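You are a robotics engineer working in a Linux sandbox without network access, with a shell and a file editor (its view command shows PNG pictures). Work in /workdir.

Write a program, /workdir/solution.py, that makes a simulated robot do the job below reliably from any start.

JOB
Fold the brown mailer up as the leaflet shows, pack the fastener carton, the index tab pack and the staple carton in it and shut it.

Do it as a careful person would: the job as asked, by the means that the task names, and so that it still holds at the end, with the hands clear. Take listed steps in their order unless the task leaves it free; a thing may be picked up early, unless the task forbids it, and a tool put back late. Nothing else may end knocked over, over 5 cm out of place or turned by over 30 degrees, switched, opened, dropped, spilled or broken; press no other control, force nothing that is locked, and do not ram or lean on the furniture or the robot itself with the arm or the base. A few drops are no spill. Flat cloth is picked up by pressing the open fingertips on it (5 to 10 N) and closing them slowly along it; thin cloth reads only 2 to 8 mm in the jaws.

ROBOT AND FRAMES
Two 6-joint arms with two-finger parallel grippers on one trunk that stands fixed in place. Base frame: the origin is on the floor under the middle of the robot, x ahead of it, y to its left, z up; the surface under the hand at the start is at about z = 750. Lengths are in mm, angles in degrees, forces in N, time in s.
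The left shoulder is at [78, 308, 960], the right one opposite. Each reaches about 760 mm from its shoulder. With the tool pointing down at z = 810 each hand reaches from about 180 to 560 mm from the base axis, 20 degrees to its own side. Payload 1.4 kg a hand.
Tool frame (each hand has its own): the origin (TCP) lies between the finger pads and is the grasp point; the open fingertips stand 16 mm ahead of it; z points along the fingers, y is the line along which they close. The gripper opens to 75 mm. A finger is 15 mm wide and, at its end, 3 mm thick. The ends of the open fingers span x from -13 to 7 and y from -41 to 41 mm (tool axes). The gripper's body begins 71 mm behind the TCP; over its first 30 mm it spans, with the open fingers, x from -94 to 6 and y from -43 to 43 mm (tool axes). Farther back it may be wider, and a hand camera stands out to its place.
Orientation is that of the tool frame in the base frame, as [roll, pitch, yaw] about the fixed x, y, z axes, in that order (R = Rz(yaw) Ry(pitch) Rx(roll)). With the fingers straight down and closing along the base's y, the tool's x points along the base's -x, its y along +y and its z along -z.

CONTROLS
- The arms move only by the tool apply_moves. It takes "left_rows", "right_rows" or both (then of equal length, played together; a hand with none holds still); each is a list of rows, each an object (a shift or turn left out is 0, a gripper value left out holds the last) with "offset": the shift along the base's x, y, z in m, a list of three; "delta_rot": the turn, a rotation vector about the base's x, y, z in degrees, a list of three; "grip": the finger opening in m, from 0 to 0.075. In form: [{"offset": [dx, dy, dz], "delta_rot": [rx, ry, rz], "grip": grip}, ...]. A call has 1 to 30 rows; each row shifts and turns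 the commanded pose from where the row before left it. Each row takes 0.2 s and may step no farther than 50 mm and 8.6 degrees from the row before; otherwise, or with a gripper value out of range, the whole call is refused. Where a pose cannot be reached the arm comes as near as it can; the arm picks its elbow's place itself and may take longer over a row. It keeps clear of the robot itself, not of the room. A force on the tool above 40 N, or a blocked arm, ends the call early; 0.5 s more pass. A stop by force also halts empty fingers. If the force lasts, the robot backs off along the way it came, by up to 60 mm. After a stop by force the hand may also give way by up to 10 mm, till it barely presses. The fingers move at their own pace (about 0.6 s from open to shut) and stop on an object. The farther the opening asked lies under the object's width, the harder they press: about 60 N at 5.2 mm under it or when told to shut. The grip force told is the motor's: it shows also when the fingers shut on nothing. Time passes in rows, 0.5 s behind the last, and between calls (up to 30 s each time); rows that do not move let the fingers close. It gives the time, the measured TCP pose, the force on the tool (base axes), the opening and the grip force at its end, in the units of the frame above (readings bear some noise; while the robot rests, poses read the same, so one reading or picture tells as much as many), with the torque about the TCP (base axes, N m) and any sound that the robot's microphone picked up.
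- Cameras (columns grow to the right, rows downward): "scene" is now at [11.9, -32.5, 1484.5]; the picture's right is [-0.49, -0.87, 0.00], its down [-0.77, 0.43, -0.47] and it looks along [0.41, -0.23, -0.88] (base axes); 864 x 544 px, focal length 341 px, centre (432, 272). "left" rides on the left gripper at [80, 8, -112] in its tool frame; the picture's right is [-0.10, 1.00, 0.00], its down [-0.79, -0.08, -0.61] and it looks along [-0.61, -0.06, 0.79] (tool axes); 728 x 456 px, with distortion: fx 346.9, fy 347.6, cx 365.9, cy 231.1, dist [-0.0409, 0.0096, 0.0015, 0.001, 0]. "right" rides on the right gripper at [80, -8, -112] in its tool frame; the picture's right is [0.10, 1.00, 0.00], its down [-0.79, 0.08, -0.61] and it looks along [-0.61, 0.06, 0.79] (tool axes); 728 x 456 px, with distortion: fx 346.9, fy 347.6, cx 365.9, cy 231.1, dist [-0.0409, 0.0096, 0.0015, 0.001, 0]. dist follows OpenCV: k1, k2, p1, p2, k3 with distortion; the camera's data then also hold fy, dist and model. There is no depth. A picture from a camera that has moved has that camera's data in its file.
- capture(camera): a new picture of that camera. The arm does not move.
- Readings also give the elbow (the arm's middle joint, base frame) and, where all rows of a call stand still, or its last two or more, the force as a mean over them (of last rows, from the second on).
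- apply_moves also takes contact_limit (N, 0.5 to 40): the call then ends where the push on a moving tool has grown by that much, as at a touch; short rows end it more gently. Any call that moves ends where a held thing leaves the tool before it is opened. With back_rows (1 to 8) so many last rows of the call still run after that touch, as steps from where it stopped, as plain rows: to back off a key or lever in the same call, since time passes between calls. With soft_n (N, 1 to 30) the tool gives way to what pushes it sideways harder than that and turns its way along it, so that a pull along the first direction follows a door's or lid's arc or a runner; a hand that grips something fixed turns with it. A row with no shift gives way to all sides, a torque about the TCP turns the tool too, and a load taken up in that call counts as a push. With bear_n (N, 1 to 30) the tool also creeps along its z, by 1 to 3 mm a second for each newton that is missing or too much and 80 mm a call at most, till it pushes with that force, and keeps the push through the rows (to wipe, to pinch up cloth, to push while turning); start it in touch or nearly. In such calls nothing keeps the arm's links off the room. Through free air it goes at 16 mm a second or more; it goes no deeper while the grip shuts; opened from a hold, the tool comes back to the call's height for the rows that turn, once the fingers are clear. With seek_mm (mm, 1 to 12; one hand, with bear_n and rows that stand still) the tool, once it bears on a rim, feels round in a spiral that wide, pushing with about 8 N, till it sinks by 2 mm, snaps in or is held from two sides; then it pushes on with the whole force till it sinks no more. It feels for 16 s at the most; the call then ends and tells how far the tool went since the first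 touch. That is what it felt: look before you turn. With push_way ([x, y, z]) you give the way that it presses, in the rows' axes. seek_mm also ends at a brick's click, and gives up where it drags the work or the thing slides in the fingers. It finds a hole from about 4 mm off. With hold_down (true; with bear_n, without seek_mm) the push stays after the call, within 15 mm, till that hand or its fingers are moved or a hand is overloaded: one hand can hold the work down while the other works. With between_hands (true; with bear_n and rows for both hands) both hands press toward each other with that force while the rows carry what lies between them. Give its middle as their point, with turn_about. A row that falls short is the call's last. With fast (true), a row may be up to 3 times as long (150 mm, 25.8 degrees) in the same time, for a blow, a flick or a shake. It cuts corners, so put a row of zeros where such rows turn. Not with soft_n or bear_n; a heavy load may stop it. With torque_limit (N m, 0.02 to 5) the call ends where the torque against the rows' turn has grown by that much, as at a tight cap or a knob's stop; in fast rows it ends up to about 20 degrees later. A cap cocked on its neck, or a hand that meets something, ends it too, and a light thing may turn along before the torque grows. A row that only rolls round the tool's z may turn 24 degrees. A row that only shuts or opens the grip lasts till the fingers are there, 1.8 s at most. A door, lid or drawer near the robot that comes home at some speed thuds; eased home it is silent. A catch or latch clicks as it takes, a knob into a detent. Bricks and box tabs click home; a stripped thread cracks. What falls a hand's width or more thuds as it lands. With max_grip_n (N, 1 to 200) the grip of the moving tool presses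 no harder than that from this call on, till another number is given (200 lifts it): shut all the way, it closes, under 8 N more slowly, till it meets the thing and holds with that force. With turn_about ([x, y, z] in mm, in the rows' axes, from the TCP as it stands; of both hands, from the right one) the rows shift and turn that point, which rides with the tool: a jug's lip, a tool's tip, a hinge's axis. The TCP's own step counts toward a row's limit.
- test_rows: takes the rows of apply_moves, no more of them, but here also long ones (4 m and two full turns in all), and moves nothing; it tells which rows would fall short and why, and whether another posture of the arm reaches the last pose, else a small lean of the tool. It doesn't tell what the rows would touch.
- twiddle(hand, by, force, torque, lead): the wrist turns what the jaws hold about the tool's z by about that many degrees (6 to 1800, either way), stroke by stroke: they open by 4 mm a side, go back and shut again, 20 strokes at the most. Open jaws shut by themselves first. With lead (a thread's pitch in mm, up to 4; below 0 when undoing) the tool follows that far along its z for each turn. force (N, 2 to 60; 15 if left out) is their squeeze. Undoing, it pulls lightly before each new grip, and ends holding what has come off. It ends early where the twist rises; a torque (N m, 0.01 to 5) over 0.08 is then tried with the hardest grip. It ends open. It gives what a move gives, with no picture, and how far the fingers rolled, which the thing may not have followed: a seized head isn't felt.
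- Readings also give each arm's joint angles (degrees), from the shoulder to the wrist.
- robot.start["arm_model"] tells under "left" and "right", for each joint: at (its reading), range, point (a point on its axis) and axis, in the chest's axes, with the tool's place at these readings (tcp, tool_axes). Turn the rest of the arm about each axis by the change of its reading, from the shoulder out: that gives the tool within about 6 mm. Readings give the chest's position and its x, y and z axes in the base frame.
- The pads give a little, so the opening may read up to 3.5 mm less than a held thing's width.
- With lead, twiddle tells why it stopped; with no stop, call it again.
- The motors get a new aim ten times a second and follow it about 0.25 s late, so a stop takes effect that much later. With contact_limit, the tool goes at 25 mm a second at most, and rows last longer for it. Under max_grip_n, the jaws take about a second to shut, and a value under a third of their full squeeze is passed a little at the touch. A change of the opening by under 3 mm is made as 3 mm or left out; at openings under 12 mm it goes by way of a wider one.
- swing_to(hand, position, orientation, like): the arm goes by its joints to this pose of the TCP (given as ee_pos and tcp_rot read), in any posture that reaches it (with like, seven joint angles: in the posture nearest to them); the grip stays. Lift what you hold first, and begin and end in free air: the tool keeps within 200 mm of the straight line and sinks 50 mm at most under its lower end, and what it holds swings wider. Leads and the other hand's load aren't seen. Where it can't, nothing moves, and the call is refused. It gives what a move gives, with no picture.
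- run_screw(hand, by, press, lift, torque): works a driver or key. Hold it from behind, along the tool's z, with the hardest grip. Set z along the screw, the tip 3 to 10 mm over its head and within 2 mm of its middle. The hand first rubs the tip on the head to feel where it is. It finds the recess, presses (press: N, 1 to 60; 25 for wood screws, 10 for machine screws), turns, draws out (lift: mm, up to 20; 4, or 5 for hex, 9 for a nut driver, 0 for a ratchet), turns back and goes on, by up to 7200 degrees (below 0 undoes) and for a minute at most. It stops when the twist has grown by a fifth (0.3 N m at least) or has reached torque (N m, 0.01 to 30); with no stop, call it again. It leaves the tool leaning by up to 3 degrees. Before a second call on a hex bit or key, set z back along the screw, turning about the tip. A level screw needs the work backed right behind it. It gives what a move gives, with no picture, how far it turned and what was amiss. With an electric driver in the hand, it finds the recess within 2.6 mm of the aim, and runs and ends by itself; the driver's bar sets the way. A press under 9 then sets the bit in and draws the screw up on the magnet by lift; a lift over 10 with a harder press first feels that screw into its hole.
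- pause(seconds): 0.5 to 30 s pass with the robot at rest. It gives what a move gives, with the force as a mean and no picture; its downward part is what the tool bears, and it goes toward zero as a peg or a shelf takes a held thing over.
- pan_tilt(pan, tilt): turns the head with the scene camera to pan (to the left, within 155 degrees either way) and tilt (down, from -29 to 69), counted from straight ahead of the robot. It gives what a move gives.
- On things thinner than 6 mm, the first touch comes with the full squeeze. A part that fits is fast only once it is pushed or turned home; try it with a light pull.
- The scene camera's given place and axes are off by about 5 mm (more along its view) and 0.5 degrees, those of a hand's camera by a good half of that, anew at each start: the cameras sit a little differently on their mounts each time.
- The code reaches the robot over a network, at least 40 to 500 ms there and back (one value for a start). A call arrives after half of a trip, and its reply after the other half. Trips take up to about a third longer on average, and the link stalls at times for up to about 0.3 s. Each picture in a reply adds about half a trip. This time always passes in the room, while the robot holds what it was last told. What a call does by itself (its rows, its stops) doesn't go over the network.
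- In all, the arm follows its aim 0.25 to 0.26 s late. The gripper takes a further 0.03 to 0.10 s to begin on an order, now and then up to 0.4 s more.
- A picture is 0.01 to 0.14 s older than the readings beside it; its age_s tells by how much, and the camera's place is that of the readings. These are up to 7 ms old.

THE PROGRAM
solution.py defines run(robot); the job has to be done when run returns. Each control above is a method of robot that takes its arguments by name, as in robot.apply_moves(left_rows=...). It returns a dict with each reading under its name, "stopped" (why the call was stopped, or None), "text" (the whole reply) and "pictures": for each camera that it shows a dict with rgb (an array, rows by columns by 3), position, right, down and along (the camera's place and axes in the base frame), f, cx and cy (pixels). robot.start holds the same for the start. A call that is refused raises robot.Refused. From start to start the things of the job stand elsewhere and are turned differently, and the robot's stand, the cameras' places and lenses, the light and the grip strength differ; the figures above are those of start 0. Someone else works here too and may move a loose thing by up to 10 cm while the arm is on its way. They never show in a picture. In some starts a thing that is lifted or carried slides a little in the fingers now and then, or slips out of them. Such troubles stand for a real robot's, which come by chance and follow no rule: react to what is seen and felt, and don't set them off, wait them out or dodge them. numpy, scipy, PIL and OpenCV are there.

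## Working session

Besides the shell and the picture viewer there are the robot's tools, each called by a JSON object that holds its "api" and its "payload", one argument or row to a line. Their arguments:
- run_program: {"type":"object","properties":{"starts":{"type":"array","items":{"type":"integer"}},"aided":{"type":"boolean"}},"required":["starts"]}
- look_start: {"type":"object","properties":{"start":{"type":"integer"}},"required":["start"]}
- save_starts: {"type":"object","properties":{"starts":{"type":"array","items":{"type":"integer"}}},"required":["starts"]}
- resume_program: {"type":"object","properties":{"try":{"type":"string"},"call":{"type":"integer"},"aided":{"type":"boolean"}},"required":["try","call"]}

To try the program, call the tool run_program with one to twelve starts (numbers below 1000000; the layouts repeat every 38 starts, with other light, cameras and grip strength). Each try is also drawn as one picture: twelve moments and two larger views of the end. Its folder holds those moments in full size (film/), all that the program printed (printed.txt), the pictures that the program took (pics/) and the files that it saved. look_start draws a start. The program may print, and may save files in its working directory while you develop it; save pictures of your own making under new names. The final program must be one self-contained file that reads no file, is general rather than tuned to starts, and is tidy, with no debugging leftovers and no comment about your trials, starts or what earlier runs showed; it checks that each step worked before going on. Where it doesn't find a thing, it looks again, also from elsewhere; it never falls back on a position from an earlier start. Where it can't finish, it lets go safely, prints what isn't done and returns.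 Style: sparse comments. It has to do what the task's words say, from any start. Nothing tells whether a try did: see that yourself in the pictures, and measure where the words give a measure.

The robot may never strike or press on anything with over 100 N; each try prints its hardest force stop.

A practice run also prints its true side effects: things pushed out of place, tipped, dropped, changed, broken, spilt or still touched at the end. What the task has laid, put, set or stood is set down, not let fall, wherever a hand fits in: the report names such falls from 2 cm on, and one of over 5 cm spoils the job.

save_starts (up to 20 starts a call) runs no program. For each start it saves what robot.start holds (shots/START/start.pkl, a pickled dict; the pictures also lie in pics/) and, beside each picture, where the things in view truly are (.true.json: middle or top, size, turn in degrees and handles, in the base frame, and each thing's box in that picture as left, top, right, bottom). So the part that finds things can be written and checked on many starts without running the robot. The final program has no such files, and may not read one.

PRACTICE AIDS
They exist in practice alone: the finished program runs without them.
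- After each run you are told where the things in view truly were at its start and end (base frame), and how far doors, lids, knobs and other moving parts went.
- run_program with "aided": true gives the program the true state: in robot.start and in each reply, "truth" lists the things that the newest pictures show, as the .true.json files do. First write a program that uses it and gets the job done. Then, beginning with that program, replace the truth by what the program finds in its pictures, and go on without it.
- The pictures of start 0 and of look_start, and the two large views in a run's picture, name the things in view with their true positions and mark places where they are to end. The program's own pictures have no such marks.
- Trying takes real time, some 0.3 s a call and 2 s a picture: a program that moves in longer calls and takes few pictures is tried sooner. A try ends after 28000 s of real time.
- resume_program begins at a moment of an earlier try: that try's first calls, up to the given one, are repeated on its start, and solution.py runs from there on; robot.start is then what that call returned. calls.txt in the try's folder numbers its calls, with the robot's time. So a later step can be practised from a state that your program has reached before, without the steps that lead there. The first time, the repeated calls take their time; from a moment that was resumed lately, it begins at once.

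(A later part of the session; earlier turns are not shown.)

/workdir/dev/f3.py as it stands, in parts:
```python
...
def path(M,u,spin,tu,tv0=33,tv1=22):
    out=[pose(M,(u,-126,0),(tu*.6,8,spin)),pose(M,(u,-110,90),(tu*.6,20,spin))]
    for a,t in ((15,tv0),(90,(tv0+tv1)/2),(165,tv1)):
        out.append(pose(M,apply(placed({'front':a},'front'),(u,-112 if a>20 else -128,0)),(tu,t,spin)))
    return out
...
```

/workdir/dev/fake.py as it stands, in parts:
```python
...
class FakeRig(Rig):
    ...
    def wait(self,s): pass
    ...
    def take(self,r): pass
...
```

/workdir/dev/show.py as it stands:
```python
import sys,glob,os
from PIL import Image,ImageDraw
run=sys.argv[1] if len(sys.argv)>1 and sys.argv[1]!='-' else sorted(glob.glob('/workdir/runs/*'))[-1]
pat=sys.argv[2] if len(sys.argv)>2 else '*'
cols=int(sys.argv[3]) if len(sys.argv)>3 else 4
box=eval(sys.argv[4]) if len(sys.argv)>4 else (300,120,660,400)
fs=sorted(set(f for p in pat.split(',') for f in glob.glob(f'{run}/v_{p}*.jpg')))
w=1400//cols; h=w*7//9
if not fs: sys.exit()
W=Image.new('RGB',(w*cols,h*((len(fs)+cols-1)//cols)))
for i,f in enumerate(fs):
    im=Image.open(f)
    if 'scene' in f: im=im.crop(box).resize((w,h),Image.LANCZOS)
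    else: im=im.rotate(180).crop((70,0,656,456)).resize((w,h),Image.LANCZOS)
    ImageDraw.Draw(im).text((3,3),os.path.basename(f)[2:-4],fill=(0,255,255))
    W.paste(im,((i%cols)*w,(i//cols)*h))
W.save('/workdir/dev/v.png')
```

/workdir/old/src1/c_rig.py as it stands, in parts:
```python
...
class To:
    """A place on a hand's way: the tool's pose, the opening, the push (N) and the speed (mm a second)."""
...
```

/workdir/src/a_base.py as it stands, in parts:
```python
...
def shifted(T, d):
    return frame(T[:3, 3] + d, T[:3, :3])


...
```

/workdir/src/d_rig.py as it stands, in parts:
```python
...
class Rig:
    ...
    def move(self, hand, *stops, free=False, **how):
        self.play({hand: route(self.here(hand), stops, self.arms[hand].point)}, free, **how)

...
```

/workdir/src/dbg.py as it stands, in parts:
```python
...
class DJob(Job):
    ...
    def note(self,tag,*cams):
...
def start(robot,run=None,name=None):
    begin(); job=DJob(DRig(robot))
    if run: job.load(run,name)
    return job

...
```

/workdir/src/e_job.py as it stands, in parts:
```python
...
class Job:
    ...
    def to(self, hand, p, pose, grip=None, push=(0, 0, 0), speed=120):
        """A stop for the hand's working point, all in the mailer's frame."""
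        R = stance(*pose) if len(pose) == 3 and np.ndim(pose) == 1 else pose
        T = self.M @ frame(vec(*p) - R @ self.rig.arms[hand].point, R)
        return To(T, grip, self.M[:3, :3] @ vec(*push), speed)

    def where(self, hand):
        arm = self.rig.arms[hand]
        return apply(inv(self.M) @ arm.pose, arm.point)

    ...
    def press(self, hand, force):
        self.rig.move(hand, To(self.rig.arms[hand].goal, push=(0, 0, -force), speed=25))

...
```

```bash
cd /workdir; cut -c1-230 runs/043*/out.txt | tail -6; cat > dev/o <<'E'
#!/bin/bash
d=$(ls -d /workdir/runs/* | tail -1)
tail -n ${1:-200} $d/out.txt | cut -c1-${W:-230}
grep -A30 Traceback $d/printed.txt | grep -v '^    \|runpy\|robot_link\|d_rig' | tail -4
E
```

```text
#232 555s rolled: M=410,-233,751 -88 t0 B=88.8 rfe=95.6 rbe=97.7 lo=90.4 ro=0.5 lt=29.9 li=13.7 L=-1.2  L[-70.   -4.5 101.3]o20 R[89.1 30.5 38.6]o2
#234 557s rolled: M=410,-233,751 -88 t0 F=91.4 B=88.8 rfe=95.6 rbe=97.8 lo=90.4 ro=0.5 lt=56.0 li=12.5 L=-1.2  L[-78.   -0.   77.2]o62 R[89.1 30.5 38.6]o2
#236 559s rolled: M=410,-233,751 -88 t0 F=91.1 B=88.8 rfe=95.6 rbe=97.8 lo=85.4 ro=0.5 lt=89.1 li=21.4 L=-1.2  L[-80.   -1.6  52.1]o57 R[89.1 30.5 38.6]o2
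#238 561s rolled: M=410,-233,751 -88 t0 F=91.1 B=88.8 rfe=95.6 rbe=97.8 lo=85.8 ro=0.5 lt=84.8 li=33.2 L=-1.2  L[-76.3   3.7  51.6]o46 R[89.  30.5 38.6]o2
#240 564s deep: M=410,-233,751 -88 t0 F=91.0 B=88.8 rfe=95.6 lo=89.2 ro=0.5 lt=97.9 li=54.4 L=-1.2  L[-75.4   2.9  16.9]o38 R[88.9 30.5 38.5]o2
   !! 241 stopped in row 7 (left hand): the held thing left the tool; the commanded pose is now the measured one
```

```bash
cd /workdir; cat > solution.py <<'E'
import sys; sys.path.insert(0,'/workdir/src')
from dbg import *
def run(robot):
    job=start(robot,'041_start38','back'); rig=job.rig
    print(robot.start['text'])
    rig.take(robot.start); a=rig.arms['left']; a.command=a.reading; a.aim=a.q.copy(); a.grip=10; a.push=np.zeros(3); a.point=TIP
    rig.wait(1); job.note('now','left','right')
    T=a.goal
    rig.move('left',*[To(T,0)]*6); job.note('shut','left')
    rig.move('left',*[To(T,50)]*3); job.note('open','left')
    rig.move('left',To(shifted(T,-70*T[:3,2]),50)); job.note('up','left','scene','right')
E
```

```text
(no output)
```

{"api": "resume_program", "payload": {
  "try": "043_start38",
  "call": 241,
  "aided": true
}}

```text
start 38: the program ran to its end; ended at 579 s after 11 calls; force stops 0; side effects: mailer right back ear is still touched; picture: runs/044_start38/film.png
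truly, at the start (base frame, mm): brown mailer middle [455.0, -299.0, 751.0], turned -12.0 degrees; fastener carton middle [379.0, 147.0, 766.0], turned -94.0 degrees; brown mailer inside top [456.0, -295.0, 753.0], turned -12.0 degrees; index tab pack middle [464.0, 147.0, 766.0], turned -90.0 degrees; staple carton middle [549.0, 147.0, 766.0], turned -87.0 degrees; brown mailer left outer wall middle [330.0, -272.0, 751.0], turned to -0.0 degrees (shut 90.0, open 0.0); brown mailer left wall top middle [293.0, -264.0, 751.0], turned to -0.0 degrees (shut 90.0, open 0.0); brown mailer left back ear middle [362.0, -186.0, 751.0], turned to 0.0 degrees (shut 90.0, open 0.0); brown mailer left inner wall middle [257.0, -255.0, 751.0], turned to -0.0 degrees (shut 90.0, open 0.0); brown mailer left front ear middle [323.0, -363.0, 751.0], turned to -0.0 degrees (shut 90.0, open 0.0); brown mailer left lid wing middle [390.0, -98.0, 751.0], turned to 0.0 degrees (shut 90.0, open 0.0); brown mailer back wall middle [475.0, -209.0, 751.0], turned to -0.0 degrees (shut 90.0, open 0.0); brown mailer front wall middle [435.0, -389.0, 751.0], turned to 0.0 degrees (shut 90.0, open 0.0); brown mailer lid middle [495.0, -121.0, 751.0], turned to 0.0 degrees (shut 90.0, open 0.0); brown mailer right back ear middle [588.0, -236.0, 751.0], turned to 0.0 degrees (shut 90.0, open 0.0); brown mailer right outer wall middle [580.0, -327.0, 751.0], turned to -0.0 degrees (shut 90.0, open 0.0)
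truly, at the end (base frame, mm): brown mailer middle [410.0, -233.0, 752.0], turned -88.0 degrees; fastener carton middle [379.0, 147.0, 766.0], turned -94.0 degrees; index tab pack middle [464.0, 147.0, 766.0], turned -90.0 degrees; staple carton middle [549.0, 147.0, 766.0], turned -87.0 degrees; brown mailer right back ear middle [446.0, -318.0, 785.0], turned to 98.4 degrees (shut 90.0, open 0.0); brown mailer left wall top middle [407.0, -143.0, 821.0], turned to 76.1 degrees (shut 90.0, open 0.0); brown mailer left front ear middle [376.0, -144.0, 784.0], turned to 89.5 degrees (shut 90.0, open 0.0); brown mailer right front ear middle [381.0, -321.0, 784.0], turned to 95.5 degrees (shut 90.0, open 0.0); brown mailer left inner wall middle [408.0, -147.0, 788.0], turned to 103.1 degrees (shut 90.0, open 0.0); brown mailer left outer wall middle [407.0, -140.0, 786.0], turned to 89.8 degrees (shut 90.0, open 0.0); brown mailer right outer wall middle [414.0, -361.0, 752.0], turned to 0.4 degrees (shut 90.0, open 0.0); brown mailer right lid wing middle [475.0, -339.0, 876.0], turned to 0.0 degrees (shut 90.0, open 0.0); brown mailer back wall middle [468.0, -231.0, 786.0], turned to 88.7 degrees (shut 90.0, open 0.0); brown mailer right wall top middle [415.0, -399.0, 752.0], turned to -0.1 degrees (shut 90.0, open 0.0); brown mailer front wall middle [353.0, -235.0, 786.0], turned to 91.0 degrees (shut 90.0, open 0.0); brown mailer left lid wing middle [468.0, -124.0, 876.0], turned to 0.1 degrees (shut 90.0, open 0.0)
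truly, parts that move: brown mailer left outer wall turns from 90 (shut) to 0 (open) degrees: -0 at the start, -1.7 to 90.4 on the way, 89.8 at the end; brown mailer left wall top turns from 90 (shut) to 0 (open) degrees: -0 at the start, -0.4 to 97.9 on the way, 76.1 at the end; brown mailer left back ear turns from 90 (shut) to 0 (open) degrees: 0 at the start, 0 to 94.5 on the way, 89.6 at the end; brown mailer left inner wall turns from 90 (shut) to 0 (open) degrees: -0 at the start, -0.2 to 109.6 on the way, 103.1 at the end; brown mailer left front ear turns from 90 (shut) to 0 (open) degrees: -0 at the start, -0 to 93.6 on the way, 89.5 at the end; brown mailer left lid wing turns from 90 (shut) to 0 (open) degrees: 0 at the start, 0 to 0.1 on the way, 0.1 at the end; brown mailer back wall turns from 90 (shut) to 0 (open) degrees: -0 at the start, -0 to 92.4 on the way, 88.7 at the end; brown mailer front wall turns from 90 (shut) to 0 (open) degrees: 0 at the start, 0 to 91.4 on the way, 91 at the end
```

```bash
cd /workdir; dev/o | grep -v "^right\|chest\|head\|joint\|elbow"; python dev/show.py - '*' 4 '(330,140,600,350)'
```

```text
time_s: 567.1
left_ee_pos: [407.9, -151.4, 787.4]
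left_tcp_rot: [-177.2, 36.1, -177.2]
left_contact_force: [1.0, -0.5, -0.1]
left_ft_torque: [-0.05, -0.01, 0.08]
left_opening: 10.4
left_grip_force: 3.2
stopped in row 7 (left hand): the held thing left the tool; the commanded pose is now the measured one
#222 569s now: M=410,-234,752 -88 t0 F=91.0 B=88.9 lfe=89.6 rfe=95.5 lbe=89.6 rbe=98.6 lo=89.9 ro=0.5 lt=69.2 li=109.6  L[-85.6   0.4  14. ]o10 R[91.3 32.5 40.6]o2
#224 572s shut: M=410,-233,752 -88 t0 B=88.7 lfe=89.5 rfe=95.5 lbe=89.5 rbe=98.5 lo=89.9 ro=0.4 lt=75.1 li=105.1  L[-87.8   1.6  14.2]o9 R[90.4 32.7 41. ]o2
#226 576s open: M=410,-233,752 -88 t0 B=88.7 lfe=89.5 rfe=95.5 lbe=89.6 rbe=98.4 lo=89.8 ro=0.4 lt=75.8 li=103.5  L[-87.3   0.7  13.9]o50 R[90.3 32.7 40.9]o2
#230 578s up: M=410,-233,752 -88 t0 F=91.0 B=88.7 lfe=89.5 rfe=95.5 lbe=89.6 rbe=98.4 lo=89.8 ro=0.4 lt=76.1 li=103.1  L[-83.2 -36.7  70.9]o50 R[90.2 32.7 40.9]o2
```

View /workdir/dev/v.png

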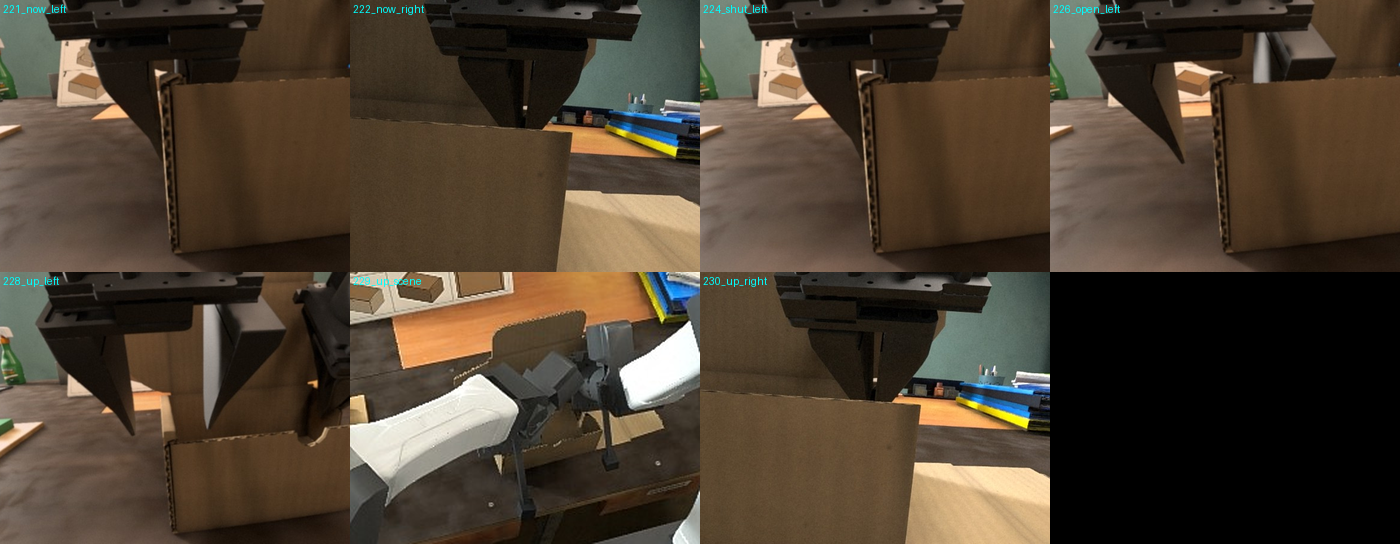

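```bash
cd /workdir; grep -il "click\|sound" runs/04*/out.txt runs/04*/printed.txt; cat > solution.py <<'E'
import sys; sys.path.insert(0,'/workdir/src')
from dbg import *
def run(robot):
    job=start(robot,'041_start38','back'); rig=job.rig; job.forces=True
    rig.take(robot.start); a=rig.arms['left']; a.command=a.reading; a.aim=a.q.copy(); a.grip=10; a.push=np.zeros(3); a.point=TIP
    print([k for k in robot.start])
    T=a.goal
    rig.move('left',*[To(T,0)]*6); job.note('shut','left')
    rig.move('left',*[To(T,18)]*3); job.note('open','left')
    u=job.where('left')[0]
    rig.move('left',job.to('left',(u,16,20),(0,42,90),speed=30)); job.note('tilt','left')
    rig.move('left',job.to('left',(u,16,8),(0,42,90),push=(0,0,-3),speed=20)); job.note('touch','left')
    a.point=vec(6,0,-71)
    for f in (10,18,24,30,36):
        job.press('left',f); job.note(f'press{f}','left')
    job.press('left',0); job.note('free','left')
E
```

```text
(no output)
```

{"api": "resume_program", "payload": {
  "try": "043_start38",
  "call": 241,
  "aided": true
}}

```text
start 38: the program ran to its end; ended at 591 s after 20 calls; force stops 0; side effects: mailer right back ear is still touched; mailer left roll is still touched; picture: runs/045_start38/film.png
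truly, at the start (base frame, mm): brown mailer middle [455.0, -299.0, 751.0], turned -12.0 degrees; fastener carton middle [379.0, 147.0, 766.0], turned -94.0 degrees; brown mailer inside top [456.0, -295.0, 753.0], turned -12.0 degrees; index tab pack middle [464.0, 147.0, 766.0], turned -90.0 degrees; staple carton middle [549.0, 147.0, 766.0], turned -87.0 degrees; brown mailer left outer wall middle [330.0, -272.0, 751.0], turned to -0.0 degrees (shut 90.0, open 0.0); brown mailer left wall top middle [293.0, -264.0, 751.0], turned to -0.0 degrees (shut 90.0, open 0.0); brown mailer left back ear middle [362.0, -186.0, 751.0], turned to 0.0 degrees (shut 90.0, open 0.0); brown mailer left inner wall middle [257.0, -255.0, 751.0], turned to -0.0 degrees (shut 90.0, open 0.0); brown mailer left front ear middle [323.0, -363.0, 751.0], turned to -0.0 degrees (shut 90.0, open 0.0); brown mailer left lid wing middle [390.0, -98.0, 751.0], turned to 0.0 degrees (shut 90.0, open 0.0); brown mailer back wall middle [475.0, -209.0, 751.0], turned to -0.0 degrees (shut 90.0, open 0.0); brown mailer front wall middle [435.0, -389.0, 751.0], turned to 0.0 degrees (shut 90.0, open 0.0); brown mailer lid middle [495.0, -121.0, 751.0], turned to 0.0 degrees (shut 90.0, open 0.0); brown mailer right back ear middle [588.0, -236.0, 751.0], turned to 0.0 degrees (shut 90.0, open 0.0); brown mailer right outer wall middle [580.0, -327.0, 751.0], turned to -0.0 degrees (shut 90.0, open 0.0)
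truly, at the end (base frame, mm): brown mailer middle [410.0, -233.0, 752.0], turned -88.0 degrees; fastener carton middle [379.0, 147.0, 766.0], turned -94.0 degrees; brown mailer inside top [414.0, -233.0, 753.0], turned -88.0 degrees; staple carton middle [549.0, 147.0, 766.0], turned -87.0 degrees; brown mailer left outer wall middle [408.0, -140.0, 786.0], turned to 90.4 degrees (shut 90.0, open 0.0); brown mailer right back ear middle [446.0, -319.0, 785.0], turned to 98.3 degrees (shut 90.0, open 0.0); brown mailer left wall top middle [408.0, -144.0, 820.0], turned to 90.4 degrees (shut 90.0, open 0.0); brown mailer left front ear middle [377.0, -144.0, 784.0], turned to 90.0 degrees (shut 90.0, open 0.0); brown mailer right front ear middle [381.0, -322.0, 784.0], turned to 95.5 degrees (shut 90.0, open 0.0); brown mailer right outer wall middle [414.0, -361.0, 752.0], turned to 0.4 degrees (shut 90.0, open 0.0); brown mailer right lid wing middle [475.0, -339.0, 876.0], turned to 0.0 degrees (shut 90.0, open 0.0); brown mailer back wall middle [469.0, -232.0, 786.0], turned to 88.7 degrees (shut 90.0, open 0.0); brown mailer right wall top middle [415.0, -399.0, 752.0], turned to -0.1 degrees (shut 90.0, open 0.0); brown mailer left lid wing middle [469.0, -124.0, 876.0], turned to 0.1 degrees (shut 90.0, open 0.0); brown mailer front wall middle [353.0, -235.0, 786.0], turned to 91.0 degrees (shut 90.0, open 0.0); brown mailer lid middle [472.0, -232.0, 876.0], turned to -1.1 degrees (shut 90.0, open 0.0)
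truly, parts that move: brown mailer left outer wall turns from 90 (shut) to 0 (open) degrees: -0 at the start, -0 to 90.4 on the way, 90.4 at the end; brown mailer left wall top turns from 90 (shut) to 0 (open) degrees: -0 at the start, -0 to 90.4 on the way, 90.4 at the end; brown mailer left back ear turns from 90 (shut) to 0 (open) degrees: 0 at the start, 0 to 0 on the way, 0 at the end; brown mailer left inner wall turns from 90 (shut) to 0 (open) degrees: -0 at the start, -0 to 109.6 on the way, 90 at the end; brown mailer left front ear turns from 90 (shut) to 0 (open) degrees: -0 at the start, -0 to 90 on the way, 90 at the end; brown mailer left lid wing turns from 90 (shut) to 0 (open) degrees: 0 at the start, 0 to 0.1 on the way, 0.1 at the end; brown mailer back wall turns from 90 (shut) to 0 (open) degrees: -0 at the start, -0 to 88.9 on the way, 88.7 at the end; brown mailer front wall turns from 90 (shut) to 0 (open) degrees: 0 at the start, 0 to 91 on the way, 91 at the end
```

```bash
cd /workdir; W=260 dev/o
```

```text
['stopped', 'text', 'time_s', 'left_ee_pos', 'left_tcp_rot', 'left_contact_force', 'left_ft_torque', 'left_opening', 'left_grip_force', 'left_joint angles', 'left_elbow', 'right_ee_pos', 'right_tcp_rot', 'right_contact_force', 'right_ft_torque', 'right_opening
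#221 569s shut: M=410,-233,752 -88 t0 F=91.0 B=88.7 lfe=89.5 rfe=95.5 rbe=98.4 lo=89.8 ro=0.4 lt=75.5 li=104.8  L[-88.    1.2  14.1]o9 F[ 3.4  0.9 -2.6] R[90.4 33.  40.9]o2 F[-1.1 -0.6  0.9]
#223 572s open: M=410,-233,752 -88 t0 F=91.0 B=88.7 lfe=89.5 rfe=95.5 rbe=98.4 lo=89.7 ro=0.4 lt=76.7 li=102.5  L[-87.3   0.8  13.4]o18 F[ 1.8 -0.  -0.1] R[90.3 33.  40.8]o2 F[ 0.4 -0.4 -0.4]
   !! 224 heard: click, click
#225 574s tilt: M=410,-233,752 -88 t0 B=88.7 lfe=89.6 rfe=95.5 rbe=98.4 lo=89.7 ro=0.4 lt=80.7 li=98.6  L[-90.2  12.8  14.4]o18 F[ 4.7  2.8 -0.7] R[90.3 33.  40.8]o2 F[ 0.6 -1.2 -0.4]
#227 576s touch: M=410,-233,752 -88 t0 B=88.7 lfe=90.0 rfe=95.5 rbe=98.4 lo=90.4 ro=0.4 lt=83.3 li=96.1  L[-86.3  14.8  12.5]o19 F[ 1.4 -0.8 10.5] R[90.3 32.9 40.8]o2 F[ 1.5  0.5 -0.5]
#229 578s press10: M=410,-233,752 -88 t0 B=88.7 lfe=90.0 rfe=95.5 rbe=98.4 lo=90.3 ro=0.4 lt=89.8 li=90.5  L[-86.5 -44.   74.7]o19 F[ 0.9 -1.2 14.7] R[90.4 32.9 40.8]o2 F[ 1.7  0.4 -0.1]
#231 580s press18: M=410,-233,752 -88 t0 B=88.7 lfe=90.0 rfe=95.5 rbe=98.4 lo=90.3 ro=0.4 lt=89.9 li=90.4  L[-87.6 -44.9  72.4]o18 F[ 0.5 -1.6 21.1] R[90.4 33.  40.8]o2 F[ 1.2  0.6 -0.4]
#233 582s press24: M=410,-233,752 -88 t0 B=88.7 lfe=90.0 rfe=95.5 rbe=98.4 lo=90.3 ro=0.4 lt=90.1 li=90.3  L[-89.3 -45.8  67.8]o18 F[-0.4 -0.4 26.6] R[90.5 33.  40.8]o2 F[1.4 0.1 0.1]
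#235 584s press30: M=410,-233,752 -88 t0 B=88.7 lfe=90.0 rfe=95.5 rbe=98.3 lo=90.3 ro=0.4 lt=90.2 li=90.2  L[-90.7 -47.5  62.8]o18 F[ 1.  -0.7 31.4] R[90.5 33.  40.8]o2 F[1.5 0.4 1.1]
#237 586s press36: M=410,-233,752 -88 t0 B=88.7 lfe=90.0 rfe=95.5 rbe=98.3 lo=90.3 ro=0.4 lt=90.3 li=90.0  L[-91.5 -48.   61.2]o18 F[ 1.4 -0.2 36.1] R[90.5 33.  40.8]o2 F[0.9 0.7 0.2]
#239 590s free: M=410,-233,752 -88 t0 B=88.7 lfe=90.0 rfe=95.5 rbe=98.3 lo=90.4 ro=0.4 lt=90.4 li=90.0  L[-86.4 -42.   76.8]o19 F[ 1.  -0.8  7.9] R[90.5 33.  40.8]o2 F[-0.4  0.3 -0.6]
```

```bash
cd /workdir; ls; wc -l src/*.py dev/*.py; cat solution.py
```

```text
dev
old
pics
runs
shots
solution.py
src
start0
   227 src/a_base.py
    75 src/b_box.py
   346 src/c_cam.py
   175 src/d_rig.py
    96 src/dbg.py
   475 src/e_job.py
    69 dev/blank.py
    60 dev/bot.py
     9 dev/calres.py
     4 dev/f1.py
    18 dev/f2.py
    19 dev/f3.py
    21 dev/f4.py
    20 dev/f5.py
    20 dev/f6.py
    21 dev/f7.py
     7 dev/f_drag.py
    96 dev/fake.py
    24 dev/geo.py
    19 dev/grip.py
    19 dev/kin.py
    68 dev/lib.py
    29 dev/opt.py
    24 dev/plan1.py
    20 dev/probe1.py
    38 dev/probe3.py
    14 dev/probe4.py
    17 dev/show.py
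    22 dev/stiff.py
    33 dev/t1.py
    23 dev/t2.py
    33 dev/t3.py
    12 dev/t4.py
    16 dev/tab.py
    17 dev/tops.py
    15 dev/v1.py
    14 dev/v2.py
    26 dev/vis.py
  2241 total
import sys; sys.path.insert(0,'/workdir/src')
from dbg import *
def run(robot):
    job=start(robot,'041_start38','back'); rig=job.rig; job.forces=True
    rig.take(robot.start); a=rig.arms['left']; a.command=a.reading; a.aim=a.q.copy(); a.grip=10; a.push=np.zeros(3); a.point=TIP
    print([k for k in robot.start])
    T=a.goal
    rig.move('left',*[To(T,0)]*6); job.note('shut','left')
    rig.move('left',*[To(T,18)]*3); job.note('open','left')
    u=job.where('left')[0]
    rig.move('left',job.to('left',(u,16,20),(0,42,90),speed=30)); job.note('tilt','left')
    rig.move('left',job.to('left',(u,16,8),(0,42,90),push=(0,0,-3),speed=20)); job.note('touch','left')
    a.point=vec(6,0,-71)
    for f in (10,18,24,30,36):
        job.press('left',f); job.note(f'press{f}','left')
    job.press('left',0); job.note('free','left')
```

```bash
cd /workdir; cat src/a_base.py src/b_box.py
```

```text
import numpy as np
import cv2
from scipy.optimize import least_squares
from scipy.spatial.transform import Rotation

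HANDS = ('left', 'right')
TABLE = 750.0
CARD = 2.7


class Trouble(Exception):
    """A step did not work."""


# ---------------------------------------------------------------- geometry

def vec(*a):
    return np.array(a, float)


def unit(v):
    return np.asarray(v, float) / np.linalg.norm(v)


def sind(a):
    return np.sin(np.radians(a))


def cosd(a):
    return np.cos(np.radians(a))


def wrap(a):
    return (a + 180) % 360 - 180


def rx(a):
    c, s = cosd(a), sind(a)
    return np.array([[1, 0, 0], [0, c, -s], [0, s, c]])


def ry(a):
    c, s = cosd(a), sind(a)
    return np.array([[c, 0, s], [0, 1, 0], [-s, 0, c]])


def rz(a):
    c, s = cosd(a), sind(a)
    return np.array([[c, -s, 0], [s, c, 0], [0, 0, 1]])


def to_rotvec(R):
    return Rotation.from_matrix(R).as_rotvec(degrees=True)


def from_rotvec(w):
    return Rotation.from_rotvec(w, degrees=True).as_matrix()


def frame(p=(0, 0, 0), R=np.eye(3)):
    T = np.eye(4)
    T[:3, :3], T[:3, 3] = R, p
    return T


def inv(T):
    return frame(-T[:3, :3].T @ T[:3, 3], T[:3, :3].T)


def apply(T, P):
    return np.asarray(P, float) @ T[:3, :3].T + T[:3, 3]


def flat(x, y, yaw, z=TABLE):
    return frame((x, y, z), rz(yaw))


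def yaw_of(T):
    return np.degrees(np.arctan2(T[1, 0], T[0, 0]))


def gap(A, B):
    """Distance (mm) and angle (degrees) between two frames."""
    c = (np.trace(A[:3, :3].T @ B[:3, :3]) - 1) / 2
    return np.linalg.norm(A[:3, 3] - B[:3, 3]), np.degrees(np.arccos(np.clip(c, -1, 1)))


def blend(A, B, t, about=(0, 0, 0)):
    R = from_rotvec(t * to_rotvec(B[:3, :3] @ A[:3, :3].T)) @ A[:3, :3]
    return frame((1 - t) * apply(A, about) + t * apply(B, about) - R @ vec(*about), R)


def shifted(T, d):
    return frame(T[:3, 3] + d, T[:3, :3])


# ---------------------------------------------------------------- arm and hand

LIMITS = np.array([[-148, 173], [-88, 118], [24, 175], [-88, 88], [2, 178], [-118, 118]], float)
STIFFNESS = vec(80, 80, 80, 10, 10, 10)
MIRROR = np.diag([1., -1, 1, 1])
SHOULDER = vec(60, -300, 960)
FLANGE = np.array([[0, 0, 1.], [0, 1, 0], [-1, 0, 0]])
DOWN = np.diag([-1., 1, -1])
TIP = vec(6, 0, 16)
# Sections of a finger: z, x of its back edge, thickness. Its straight edge lies at x = 6.5.
FIN = [(16, -3, 3), (3, -16, 5), (-13, -32, 7.5), (-26, -45, 13), (-37, -60, 17.5), (-45, -94, 21),
       (-53, -94, 24), (-70, -94, 24)]


def forward(hand, q):
    R = rz(q[0])
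    p = SHOULDER + R @ vec(20, 0, 0)
    for turn, link in ((q[1], (0, 0, 264)), (q[2] - 90, (245, 0, 60)), (q[3], (74, 0, 0))):
        R = R @ ry(turn)
        p = p + R @ vec(*link)
    R = R @ rz(90 - q[4]) @ rx(q[5])
    T = frame(p + R @ vec(166.3, 0, -44), R @ FLANGE)
    return MIRROR @ T @ MIRROR if hand == 'left' else T


def inverse(hand, T):
    """Joint angles for a tool pose; out of reach, the elbow's angle comes out under its limit."""
    if hand == 'left':
        T = MIRROR @ T @ MIRROR
    R = T[:3, :3]
    w = T[:3, 3] - 166.3 * R[:, 2] - 44 * R[:, 0] - SHOULDER
    q1 = np.degrees(np.arctan2(w[1], w[0]))
    M = rz(-q1) @ R @ FLANGE.T
    q5 = np.degrees(np.arccos(np.clip(M[1, 0], -1, 1)))
    pitch = np.degrees(np.arctan2(-M[2, 0], M[0, 0]))
    N = rz(q5 - 90) @ ry(-pitch) @ M
    q6 = np.degrees(np.arctan2(N[2, 1], N[1, 1]))
    x, z = np.hypot(w[0], w[1]) - 20 - 74 * cosd(pitch), w[2] + 74 * sind(pitch)
    fore = np.hypot(245, 60)
    c = (x * x + z * z - 264 ** 2 - fore ** 2) / (2 * 264 * fore)
    bend = np.arccos(np.clip(c, -1, 1))
    q2 = np.degrees(np.arctan2(x, z) - np.arctan2(fore * np.sin(bend), 264 + fore * np.cos(bend)))
    q3 = np.degrees(bend + np.arctan2(60, 245)) - 100 * max(c - 1, 0)
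    return vec(q1, q2, q3, wrap(pitch - q2 - q3 + 90), q5, q6)


def give(hand, q, force, point):
    """How far the soft joints' commands must lie off for a point of the tool to push with a force."""
    if not np.any(force):
        return np.zeros(6)
    p = apply(forward(hand, q), point)
    lever = np.array([apply(forward(hand, q + e), point) - p for e in .01 * np.eye(6)]) / np.radians(.01)
    return np.degrees(lever @ force / 1000 / STIFFNESS)


def slack(q):
    return min((q - LIMITS[:, 0]).min(), (LIMITS[:, 1] - q).min())


def camera_mount(hand):
    s = 1 if hand == 'left' else -1
    along, right = unit((-80, -8 * s, 104)), unit((-8 * s, 80, 0))
    return frame((80, 7.85 * s, -111), np.c_[right, np.cross(along, right), along])


def hand_solids(opening):
    solids = []
    for s in (1, -1):
        rings = [np.array([(x, s * (opening / 2 + y), z) for x in (back, 6.5) for y in (0, thick)])
                 for z, back, thick in FIN]
        solids += [np.vstack(pair) for pair in zip(rings, rings[1:])]
    return solids + [np.array([(x, y, z) for x in (-94, 6) for y in (-43, 43) for z in (-65, -85)], float)]


def heading(hand, p):
    return np.degrees(np.arctan2(p[1] - (300 if hand == 'left' else -300), p[0] - 60))


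def leaning(hand, p, lean=0, roll=0, point=(0, 0, 0)):
    """A point of the tool at p, the fingers leant away from the shoulder and rolled about their own axis."""
    R = rz(heading(hand, p)) @ ry(-lean) @ DOWN @ rz(roll)
    return frame(p - R @ vec(*point), R)


def stance(tu, tv, spin):
    """Fingers down with their sloping backs toward the azimuth spin, then tipped toward (tu, tv), in degrees."""
    return from_rotvec((tv, -tu, 0)) @ rz(spin) @ DOWN


class Arm:
    """What is known of one arm: its joints' offsets, play and friction, and its camera's seat."""
    PLAY = vec(.3, .05, 0, .1, .18, .08)

    def __init__(self, hand, reply):
        self.hand = hand
        self.offset = np.zeros(6)
        self.mount = camera_mount(hand)
        self.lag = {1: vec(.5, .9, 1.1, 1.3, 1., .9), -1: vec(.55, 1.9, 1.2, 1.3, 1.1, 1.)}
        self.way = np.zeros(6)
        self.read(reply)
        self.command = self.reading
        self.aim = self.q.copy()
        self.grip = self.opening
        self.push = np.zeros(3)
        self.point = vec(2, 0, 16)

    def read(self, reply):
        h = self.hand
        self.reading = frame(reply[h + '_ee_pos'],
                             Rotation.from_euler('xyz', reply[h + '_tcp_rot'], degrees=True).as_matrix())
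        self.q = inverse(h, self.reading)
        self.opening = reply[h + '_opening']
        self.force = vec(*reply[h + '_contact_force'])

    def true_joints(self, q):
        return q + self.offset - self.PLAY * self.way

    @property
    def pose(self):
        return forward(self.hand, self.true_joints(self.q))

    @property
    def goal(self):
        return forward(self.hand, self.aim + self.offset)

    def joints_for(self, T):
        return inverse(self.hand, T) - self.offset

    def lead(self, way):
        """How far each joint's command has to run ahead of it."""
        return way * (np.where(way > 0, self.lag[1], self.lag[-1]) + self.PLAY)
from a_base import *


# ---------------------------------------------------------------- the mailer
# Its frame: u to the right, v to the back, the origin under the middle of its base.
# The base's own fold is how far it is tipped up about its back crease.

def arc(centre, r, a0, a1, n=5):
    return [(centre[0] + r * cosd(a), centre[1] + r * sind(a)) for a in np.linspace(a0, a1, n)]


def mirrored(points):
    return [(-u, v) for u, v in points[::-1]]


SIDE = {1: 'right', -1: 'left'}
EAR = [(89.9, 60.5), (140, 61), (143.3, 64.5), (143.3, 109), (118, 123.7), (89.9, 124.3)]
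WING = [(82, 128), (92, 130.5), (105, 136.5), (118, 147), (130, 160), (142, 177), (142, 209), (82, 231)]
FLAP = [(78, 237.8)] + arc((62, 283.9), 16, 0, 90)


class Panel:
    """A stiff piece of the blank; it folds up about a line that lies `far` along `out`."""

    def __init__(self, parent, out, far, outline):
        self.parent, self.outline = parent, np.array(outline, float)
        self.out = vec(*out, 0)
        self.pivot = self.out * far + vec(0, 0, CARD / 2)

    def fold(self, angle):
        R = rx(angle * self.out[1]) if self.out[1] else ry(-angle * self.out[0])
        return frame(self.pivot - R @ self.pivot, R)

    def sides(self):
        """Both ends and the outward normal of each side."""
        A, B = self.outline, np.roll(self.outline, -1, 0)
        N = (B - A)[:, ::-1] * (1, -1) / np.linalg.norm(B - A, axis=1, keepdims=True)
        return A, B, N


def panels():
    def box(u0, u1, v0, v1):
        return [(u0, v0), (u1, v0), (u1, v1), (u0, v1)]

    found = {'base': Panel(None, (0, -1), -57.5, box(-93.2, 93.2, -57.5, 57.5)),
             'front': Panel('base', (0, -1), 57.5, box(-89.9, 89.9, -126.2, -57.5)),
             'back': Panel('base', (0, 1), 57.5, box(-89.9, 89.9, 57.5, 126.6)),
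             'lid': Panel('back', (0, 1), 126.6, box(-82, 82, 126.6, 237.8)),
             'flap': Panel('lid', (0, 1), 237.8, FLAP + mirrored(FLAP))}
    for s, side in SIDE.items():
        for name, parent, far, outline in (
                ('front ear', 'front', 89.9, [(u, -v) for u, v in EAR[::-1]]),
                ('back ear', 'back', 89.9, EAR),
                ('wing', 'lid', 82, WING),
                ('outer', 'base', 93.2, box(93.2, 162.3, -59, 59)),
                ('top', side + ' outer', 162.3, box(162.3, 169.1, -54.5, 54.5)),
                ('inner', side + ' top', 169.1, [(169.1, -54.5), (234.5, -52.5), (234.5, 52.5), (169.1, 54.5)])):
            found[f'{side} {name}'] = Panel(parent, (s, 0), far, outline if s > 0 else mirrored(outline))
    return found


PANELS = panels()


def placed(folds, name):
    """The frame that takes a panel from its place in the flat blank to where the folds put it."""
    panel = PANELS[name]
    T = panel.fold(folds.get(name, 0))
    return T if panel.parent is None else placed(folds, panel.parent) @ T


def astride(heading, flip=1):
    """Jaws on both faces of a flat panel, the fingers pointing along it."""
    z, y = vec(cosd(heading), sind(heading), 0), vec(0, 0, flip)
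    return np.c_[np.cross(y, z), y, z]
```

```bash
cd /workdir; cat src/d_rig.py
```

```text
from c_cam import *


# ---------------------------------------------------------------- moving the arms

class To:
    """A place on a hand's way: the tool's pose, the opening, the push (N) and the speed (mm a second)."""

    def __init__(self, T, grip=None, push=(0, 0, 0), speed=120):
        self.T, self.grip, self.push, self.speed = T, grip, vec(*push), speed


def route(A, stops, about):
    rows = []
    for B in stops:
        grip = A.grip if B.grip is None else B.grip
        pace = B.speed / 5
        far = np.linalg.norm(apply(B.T, about) - apply(A.T, about))
        n = int(np.ceil(max(1, far / pace, gap(A.T, B.T)[1] / min(7, pace / 1.5), abs(grip - A.grip) / max(pace, 12),
                            np.linalg.norm(B.push - A.push) / max(pace / 2, 2.5))))
        rows += [To(blend(A.T, B.T, t, about), A.grip + (grip - A.grip) * t, A.push + (B.push - A.push) * t)
                 for t in np.arange(1, n + 1) / n]
        A = rows[-1]
    return rows


class Rig:
    def __init__(self, robot):
        self.robot = robot
        self.arms = {h: Arm(h, robot.start) for h in HANDS}
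        self.heard = []
        self.sightings = []
        self.tips = []
        self.scene_error = np.eye(4)

    def call(self, name, **args):
        return getattr(self.robot, name)(**args)

    def here(self, hand):
        arm = self.arms[hand]
        return To(arm.goal, arm.grip, arm.push)

    def play(self, paths, free=False, **how):
        """Plays rows of (true pose, grip) with each joint led by its friction."""
        n = max(map(len, paths.values()))
        plans = {}
        for h, path in paths.items():
            arm = self.arms[h]
            aim, way, plan = arm.aim, arm.way, []
            for row in path + path[-1:] * (n - len(path)):
                q = arm.joints_for(row.T)
                if slack(q) < -1:
                    raise Trouble(f'the {h} arm cannot reach {row.T[:3, 3].round()} {q.round()}')
                way = np.clip(way + (q - aim) / .12, -1, 1)
                aim = q
                plan.append((aim, way, row.grip, row.push))
            plans[h] = plan
        self.send(plans, **how)
        if free:
            for h in paths:
                arm = self.arms[h]
                for way in (1, -1):
                    short = np.clip((arm.aim + arm.PLAY * way - arm.q) * way, -.6, .6)
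                    arm.lag[way] += .3 * short * (arm.way == way)

    def send(self, plans, **how):
        rows = {h: [] for h in plans}
        for step in zip(*plans.values()):
            targets = {}
            for h, (aim, way, _, push) in zip(plans, step):
                arm = self.arms[h]
                q = aim + arm.lead(way) + give(h, aim + arm.offset, push, arm.point)
                q = np.clip(q, LIMITS[:, 0] + (1, 1, -4, .5, .5, .5), LIMITS[:, 1] - .5)
                targets[h] = forward(h, q)
            parts = int(max(np.ceil(max(np.divide(gap(self.arms[h].command, T), (49, 8.4)))) for h, T in targets.items()))
            parts = max(parts, 1)
            for h, (aim, way, grip, push) in zip(plans, step):
                arm = self.arms[h]
                row = {'offset': ((targets[h][:3, 3] - arm.command[:3, 3]) / parts / 1000).tolist(),
                       'delta_rot': (to_rotvec(targets[h][:3, :3] @ arm.command[:3, :3].T) / parts).tolist(),
                       'grip': float(np.clip(grip, 0, 75)) / 1000}
                rows[h] += [row] * parts
                arm.command, arm.aim, arm.way, arm.grip, arm.push = targets[h], aim, way, grip, push
        total = len(rows[h])
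        for a in range(0, total, 30):
            reply = self.call('apply_moves', **{h + '_rows': r[a:a + 30] for h, r in rows.items()}, **how)
            self.take(reply)
            if reply['stopped'] or 'out of reach' in reply['text']:
                raise Trouble(f"the arm was stopped ({reply['stopped'] or 'out of reach'})")

    def take(self, reply):
        for arm in self.arms.values():
            arm.read(reply)

    def move(self, hand, *stops, free=False, **how):
        self.play({hand: route(self.here(hand), stops, self.arms[hand].point)}, free, **how)

    def both(self, stops, **how):
        self.play({h: route(self.here(h), s, self.arms[h].point) for h, s in stops.items()}, **how)

    def swing(self, goals):
        """Takes hands through free air by their joints; goals holds a (pose, grip) for each."""
        paths = {}
        for h, (T, grip) in goals.items():
            arm = self.arms[h]
            q = arm.joints_for(T)
            n = int(np.ceil(max(np.abs(q - arm.aim).max() / 5, gap(arm.goal, T)[0] / 32, 1))) + 2
            ease = np.linspace(0, 1, n + 1)[1:]
            ease = .5 * ease + .25 * (1 - np.cos(np.pi * ease))
            paths[h] = [To(forward(h, arm.aim + (q - arm.aim) * t + arm.offset), arm.grip if grip is None else grip)
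                        for t in ease]
            paths[h].append(paths[h][-1])
        self.play(paths, free=True)

    def settle(self, *hands, within=1.2, tries=3):
        """Nudges joints that have stuck short of their aim or slid past it."""
        for _ in range(tries):
            plans = {}
            for h in hands:
                arm = self.arms[h]
                if gap(arm.pose, arm.goal)[0] < within:
                    continue
                miss = arm.aim + arm.offset - arm.true_joints(arm.q)
                way = np.where(np.abs(miss) > .12, np.sign(miss), arm.way)
                for s in (1, -1):
                    arm.lag[s] += (arm.way == s) * np.where(way == s, .8, .4) * np.clip(miss * s, -.6, .6)
                plans[h] = [(arm.aim, way, arm.grip, arm.push)] * 2
            if not plans:
                return
            self.send(plans)

    def look(self, name):
        view = View(name, self.call('capture', camera=name)['pictures'][name])
        if name == 'scene':
            view.T = view.told @ self.scene_error
            return view
        arm = self.arms[name]
        view.q = inverse(name, view.told @ inv(camera_mount(name))) - arm.PLAY * arm.way
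        view.T = forward(name, view.q + arm.offset) @ arm.mount
        view.hide(hand_solids(arm.opening), 12, arm.mount)
        return view

    def calibrate(self, guesses):
        """Fits the joints' offsets, the cameras' seats and each place of the blank to all sightings."""
        def unpack(x):
            offsets, seats = {}, {}
            for h, k in zip(HANDS, (0, 12)):
                mount = camera_mount(h)
                offsets[h] = x[k:k + 6]
                seats[h] = frame(mount[:3, 3] + x[k + 6:k + 9], from_rotvec(x[k + 9:k + 12]) @ mount[:3, :3])
            blanks = [flat(M[0, 3] + d[0], M[1, 3] + d[1], yaw_of(M) + d[2])
                      for M, d in zip(guesses, x[24:].reshape(-1, 3))]
            return blanks, offsets, seats

        spread = np.r_[np.tile([1.2, 1, 1, 3, 2.5, 2.5, 3, 3, 3, .4, .4, .4], 2), np.tile([7, 7, .6], len(guesses))]

        def residuals(x):
            blanks, offsets, seats = unpack(x)
            r = [x / spread]
            for h, q, T, k in self.sightings:
                E = inv(forward(h, q + offsets[h])) @ blanks[k] @ T @ inv(seats[h])
                r += [E[:3, 3] / .8, to_rotvec(E[:3, :3]) / .25]
            for view, tip, uv in self.tips:
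                r.append((view.project(tip, seats[view.name]) - uv) / .7)
            return np.concatenate(r)

        fit = least_squares(residuals, 0 * spread, loss='soft_l1', max_nfev=25)
        blanks, offsets, seats = unpack(fit.x)
        for h, arm in self.arms.items():
            arm.offset, arm.mount = offsets[h], seats[h]
        self.misfit = np.percentile(np.abs(fit.fun[len(spread):]), 80)
        return blanks[-1]

    def wait(self, seconds):
        self.take(self.call('pause', seconds=seconds))
```

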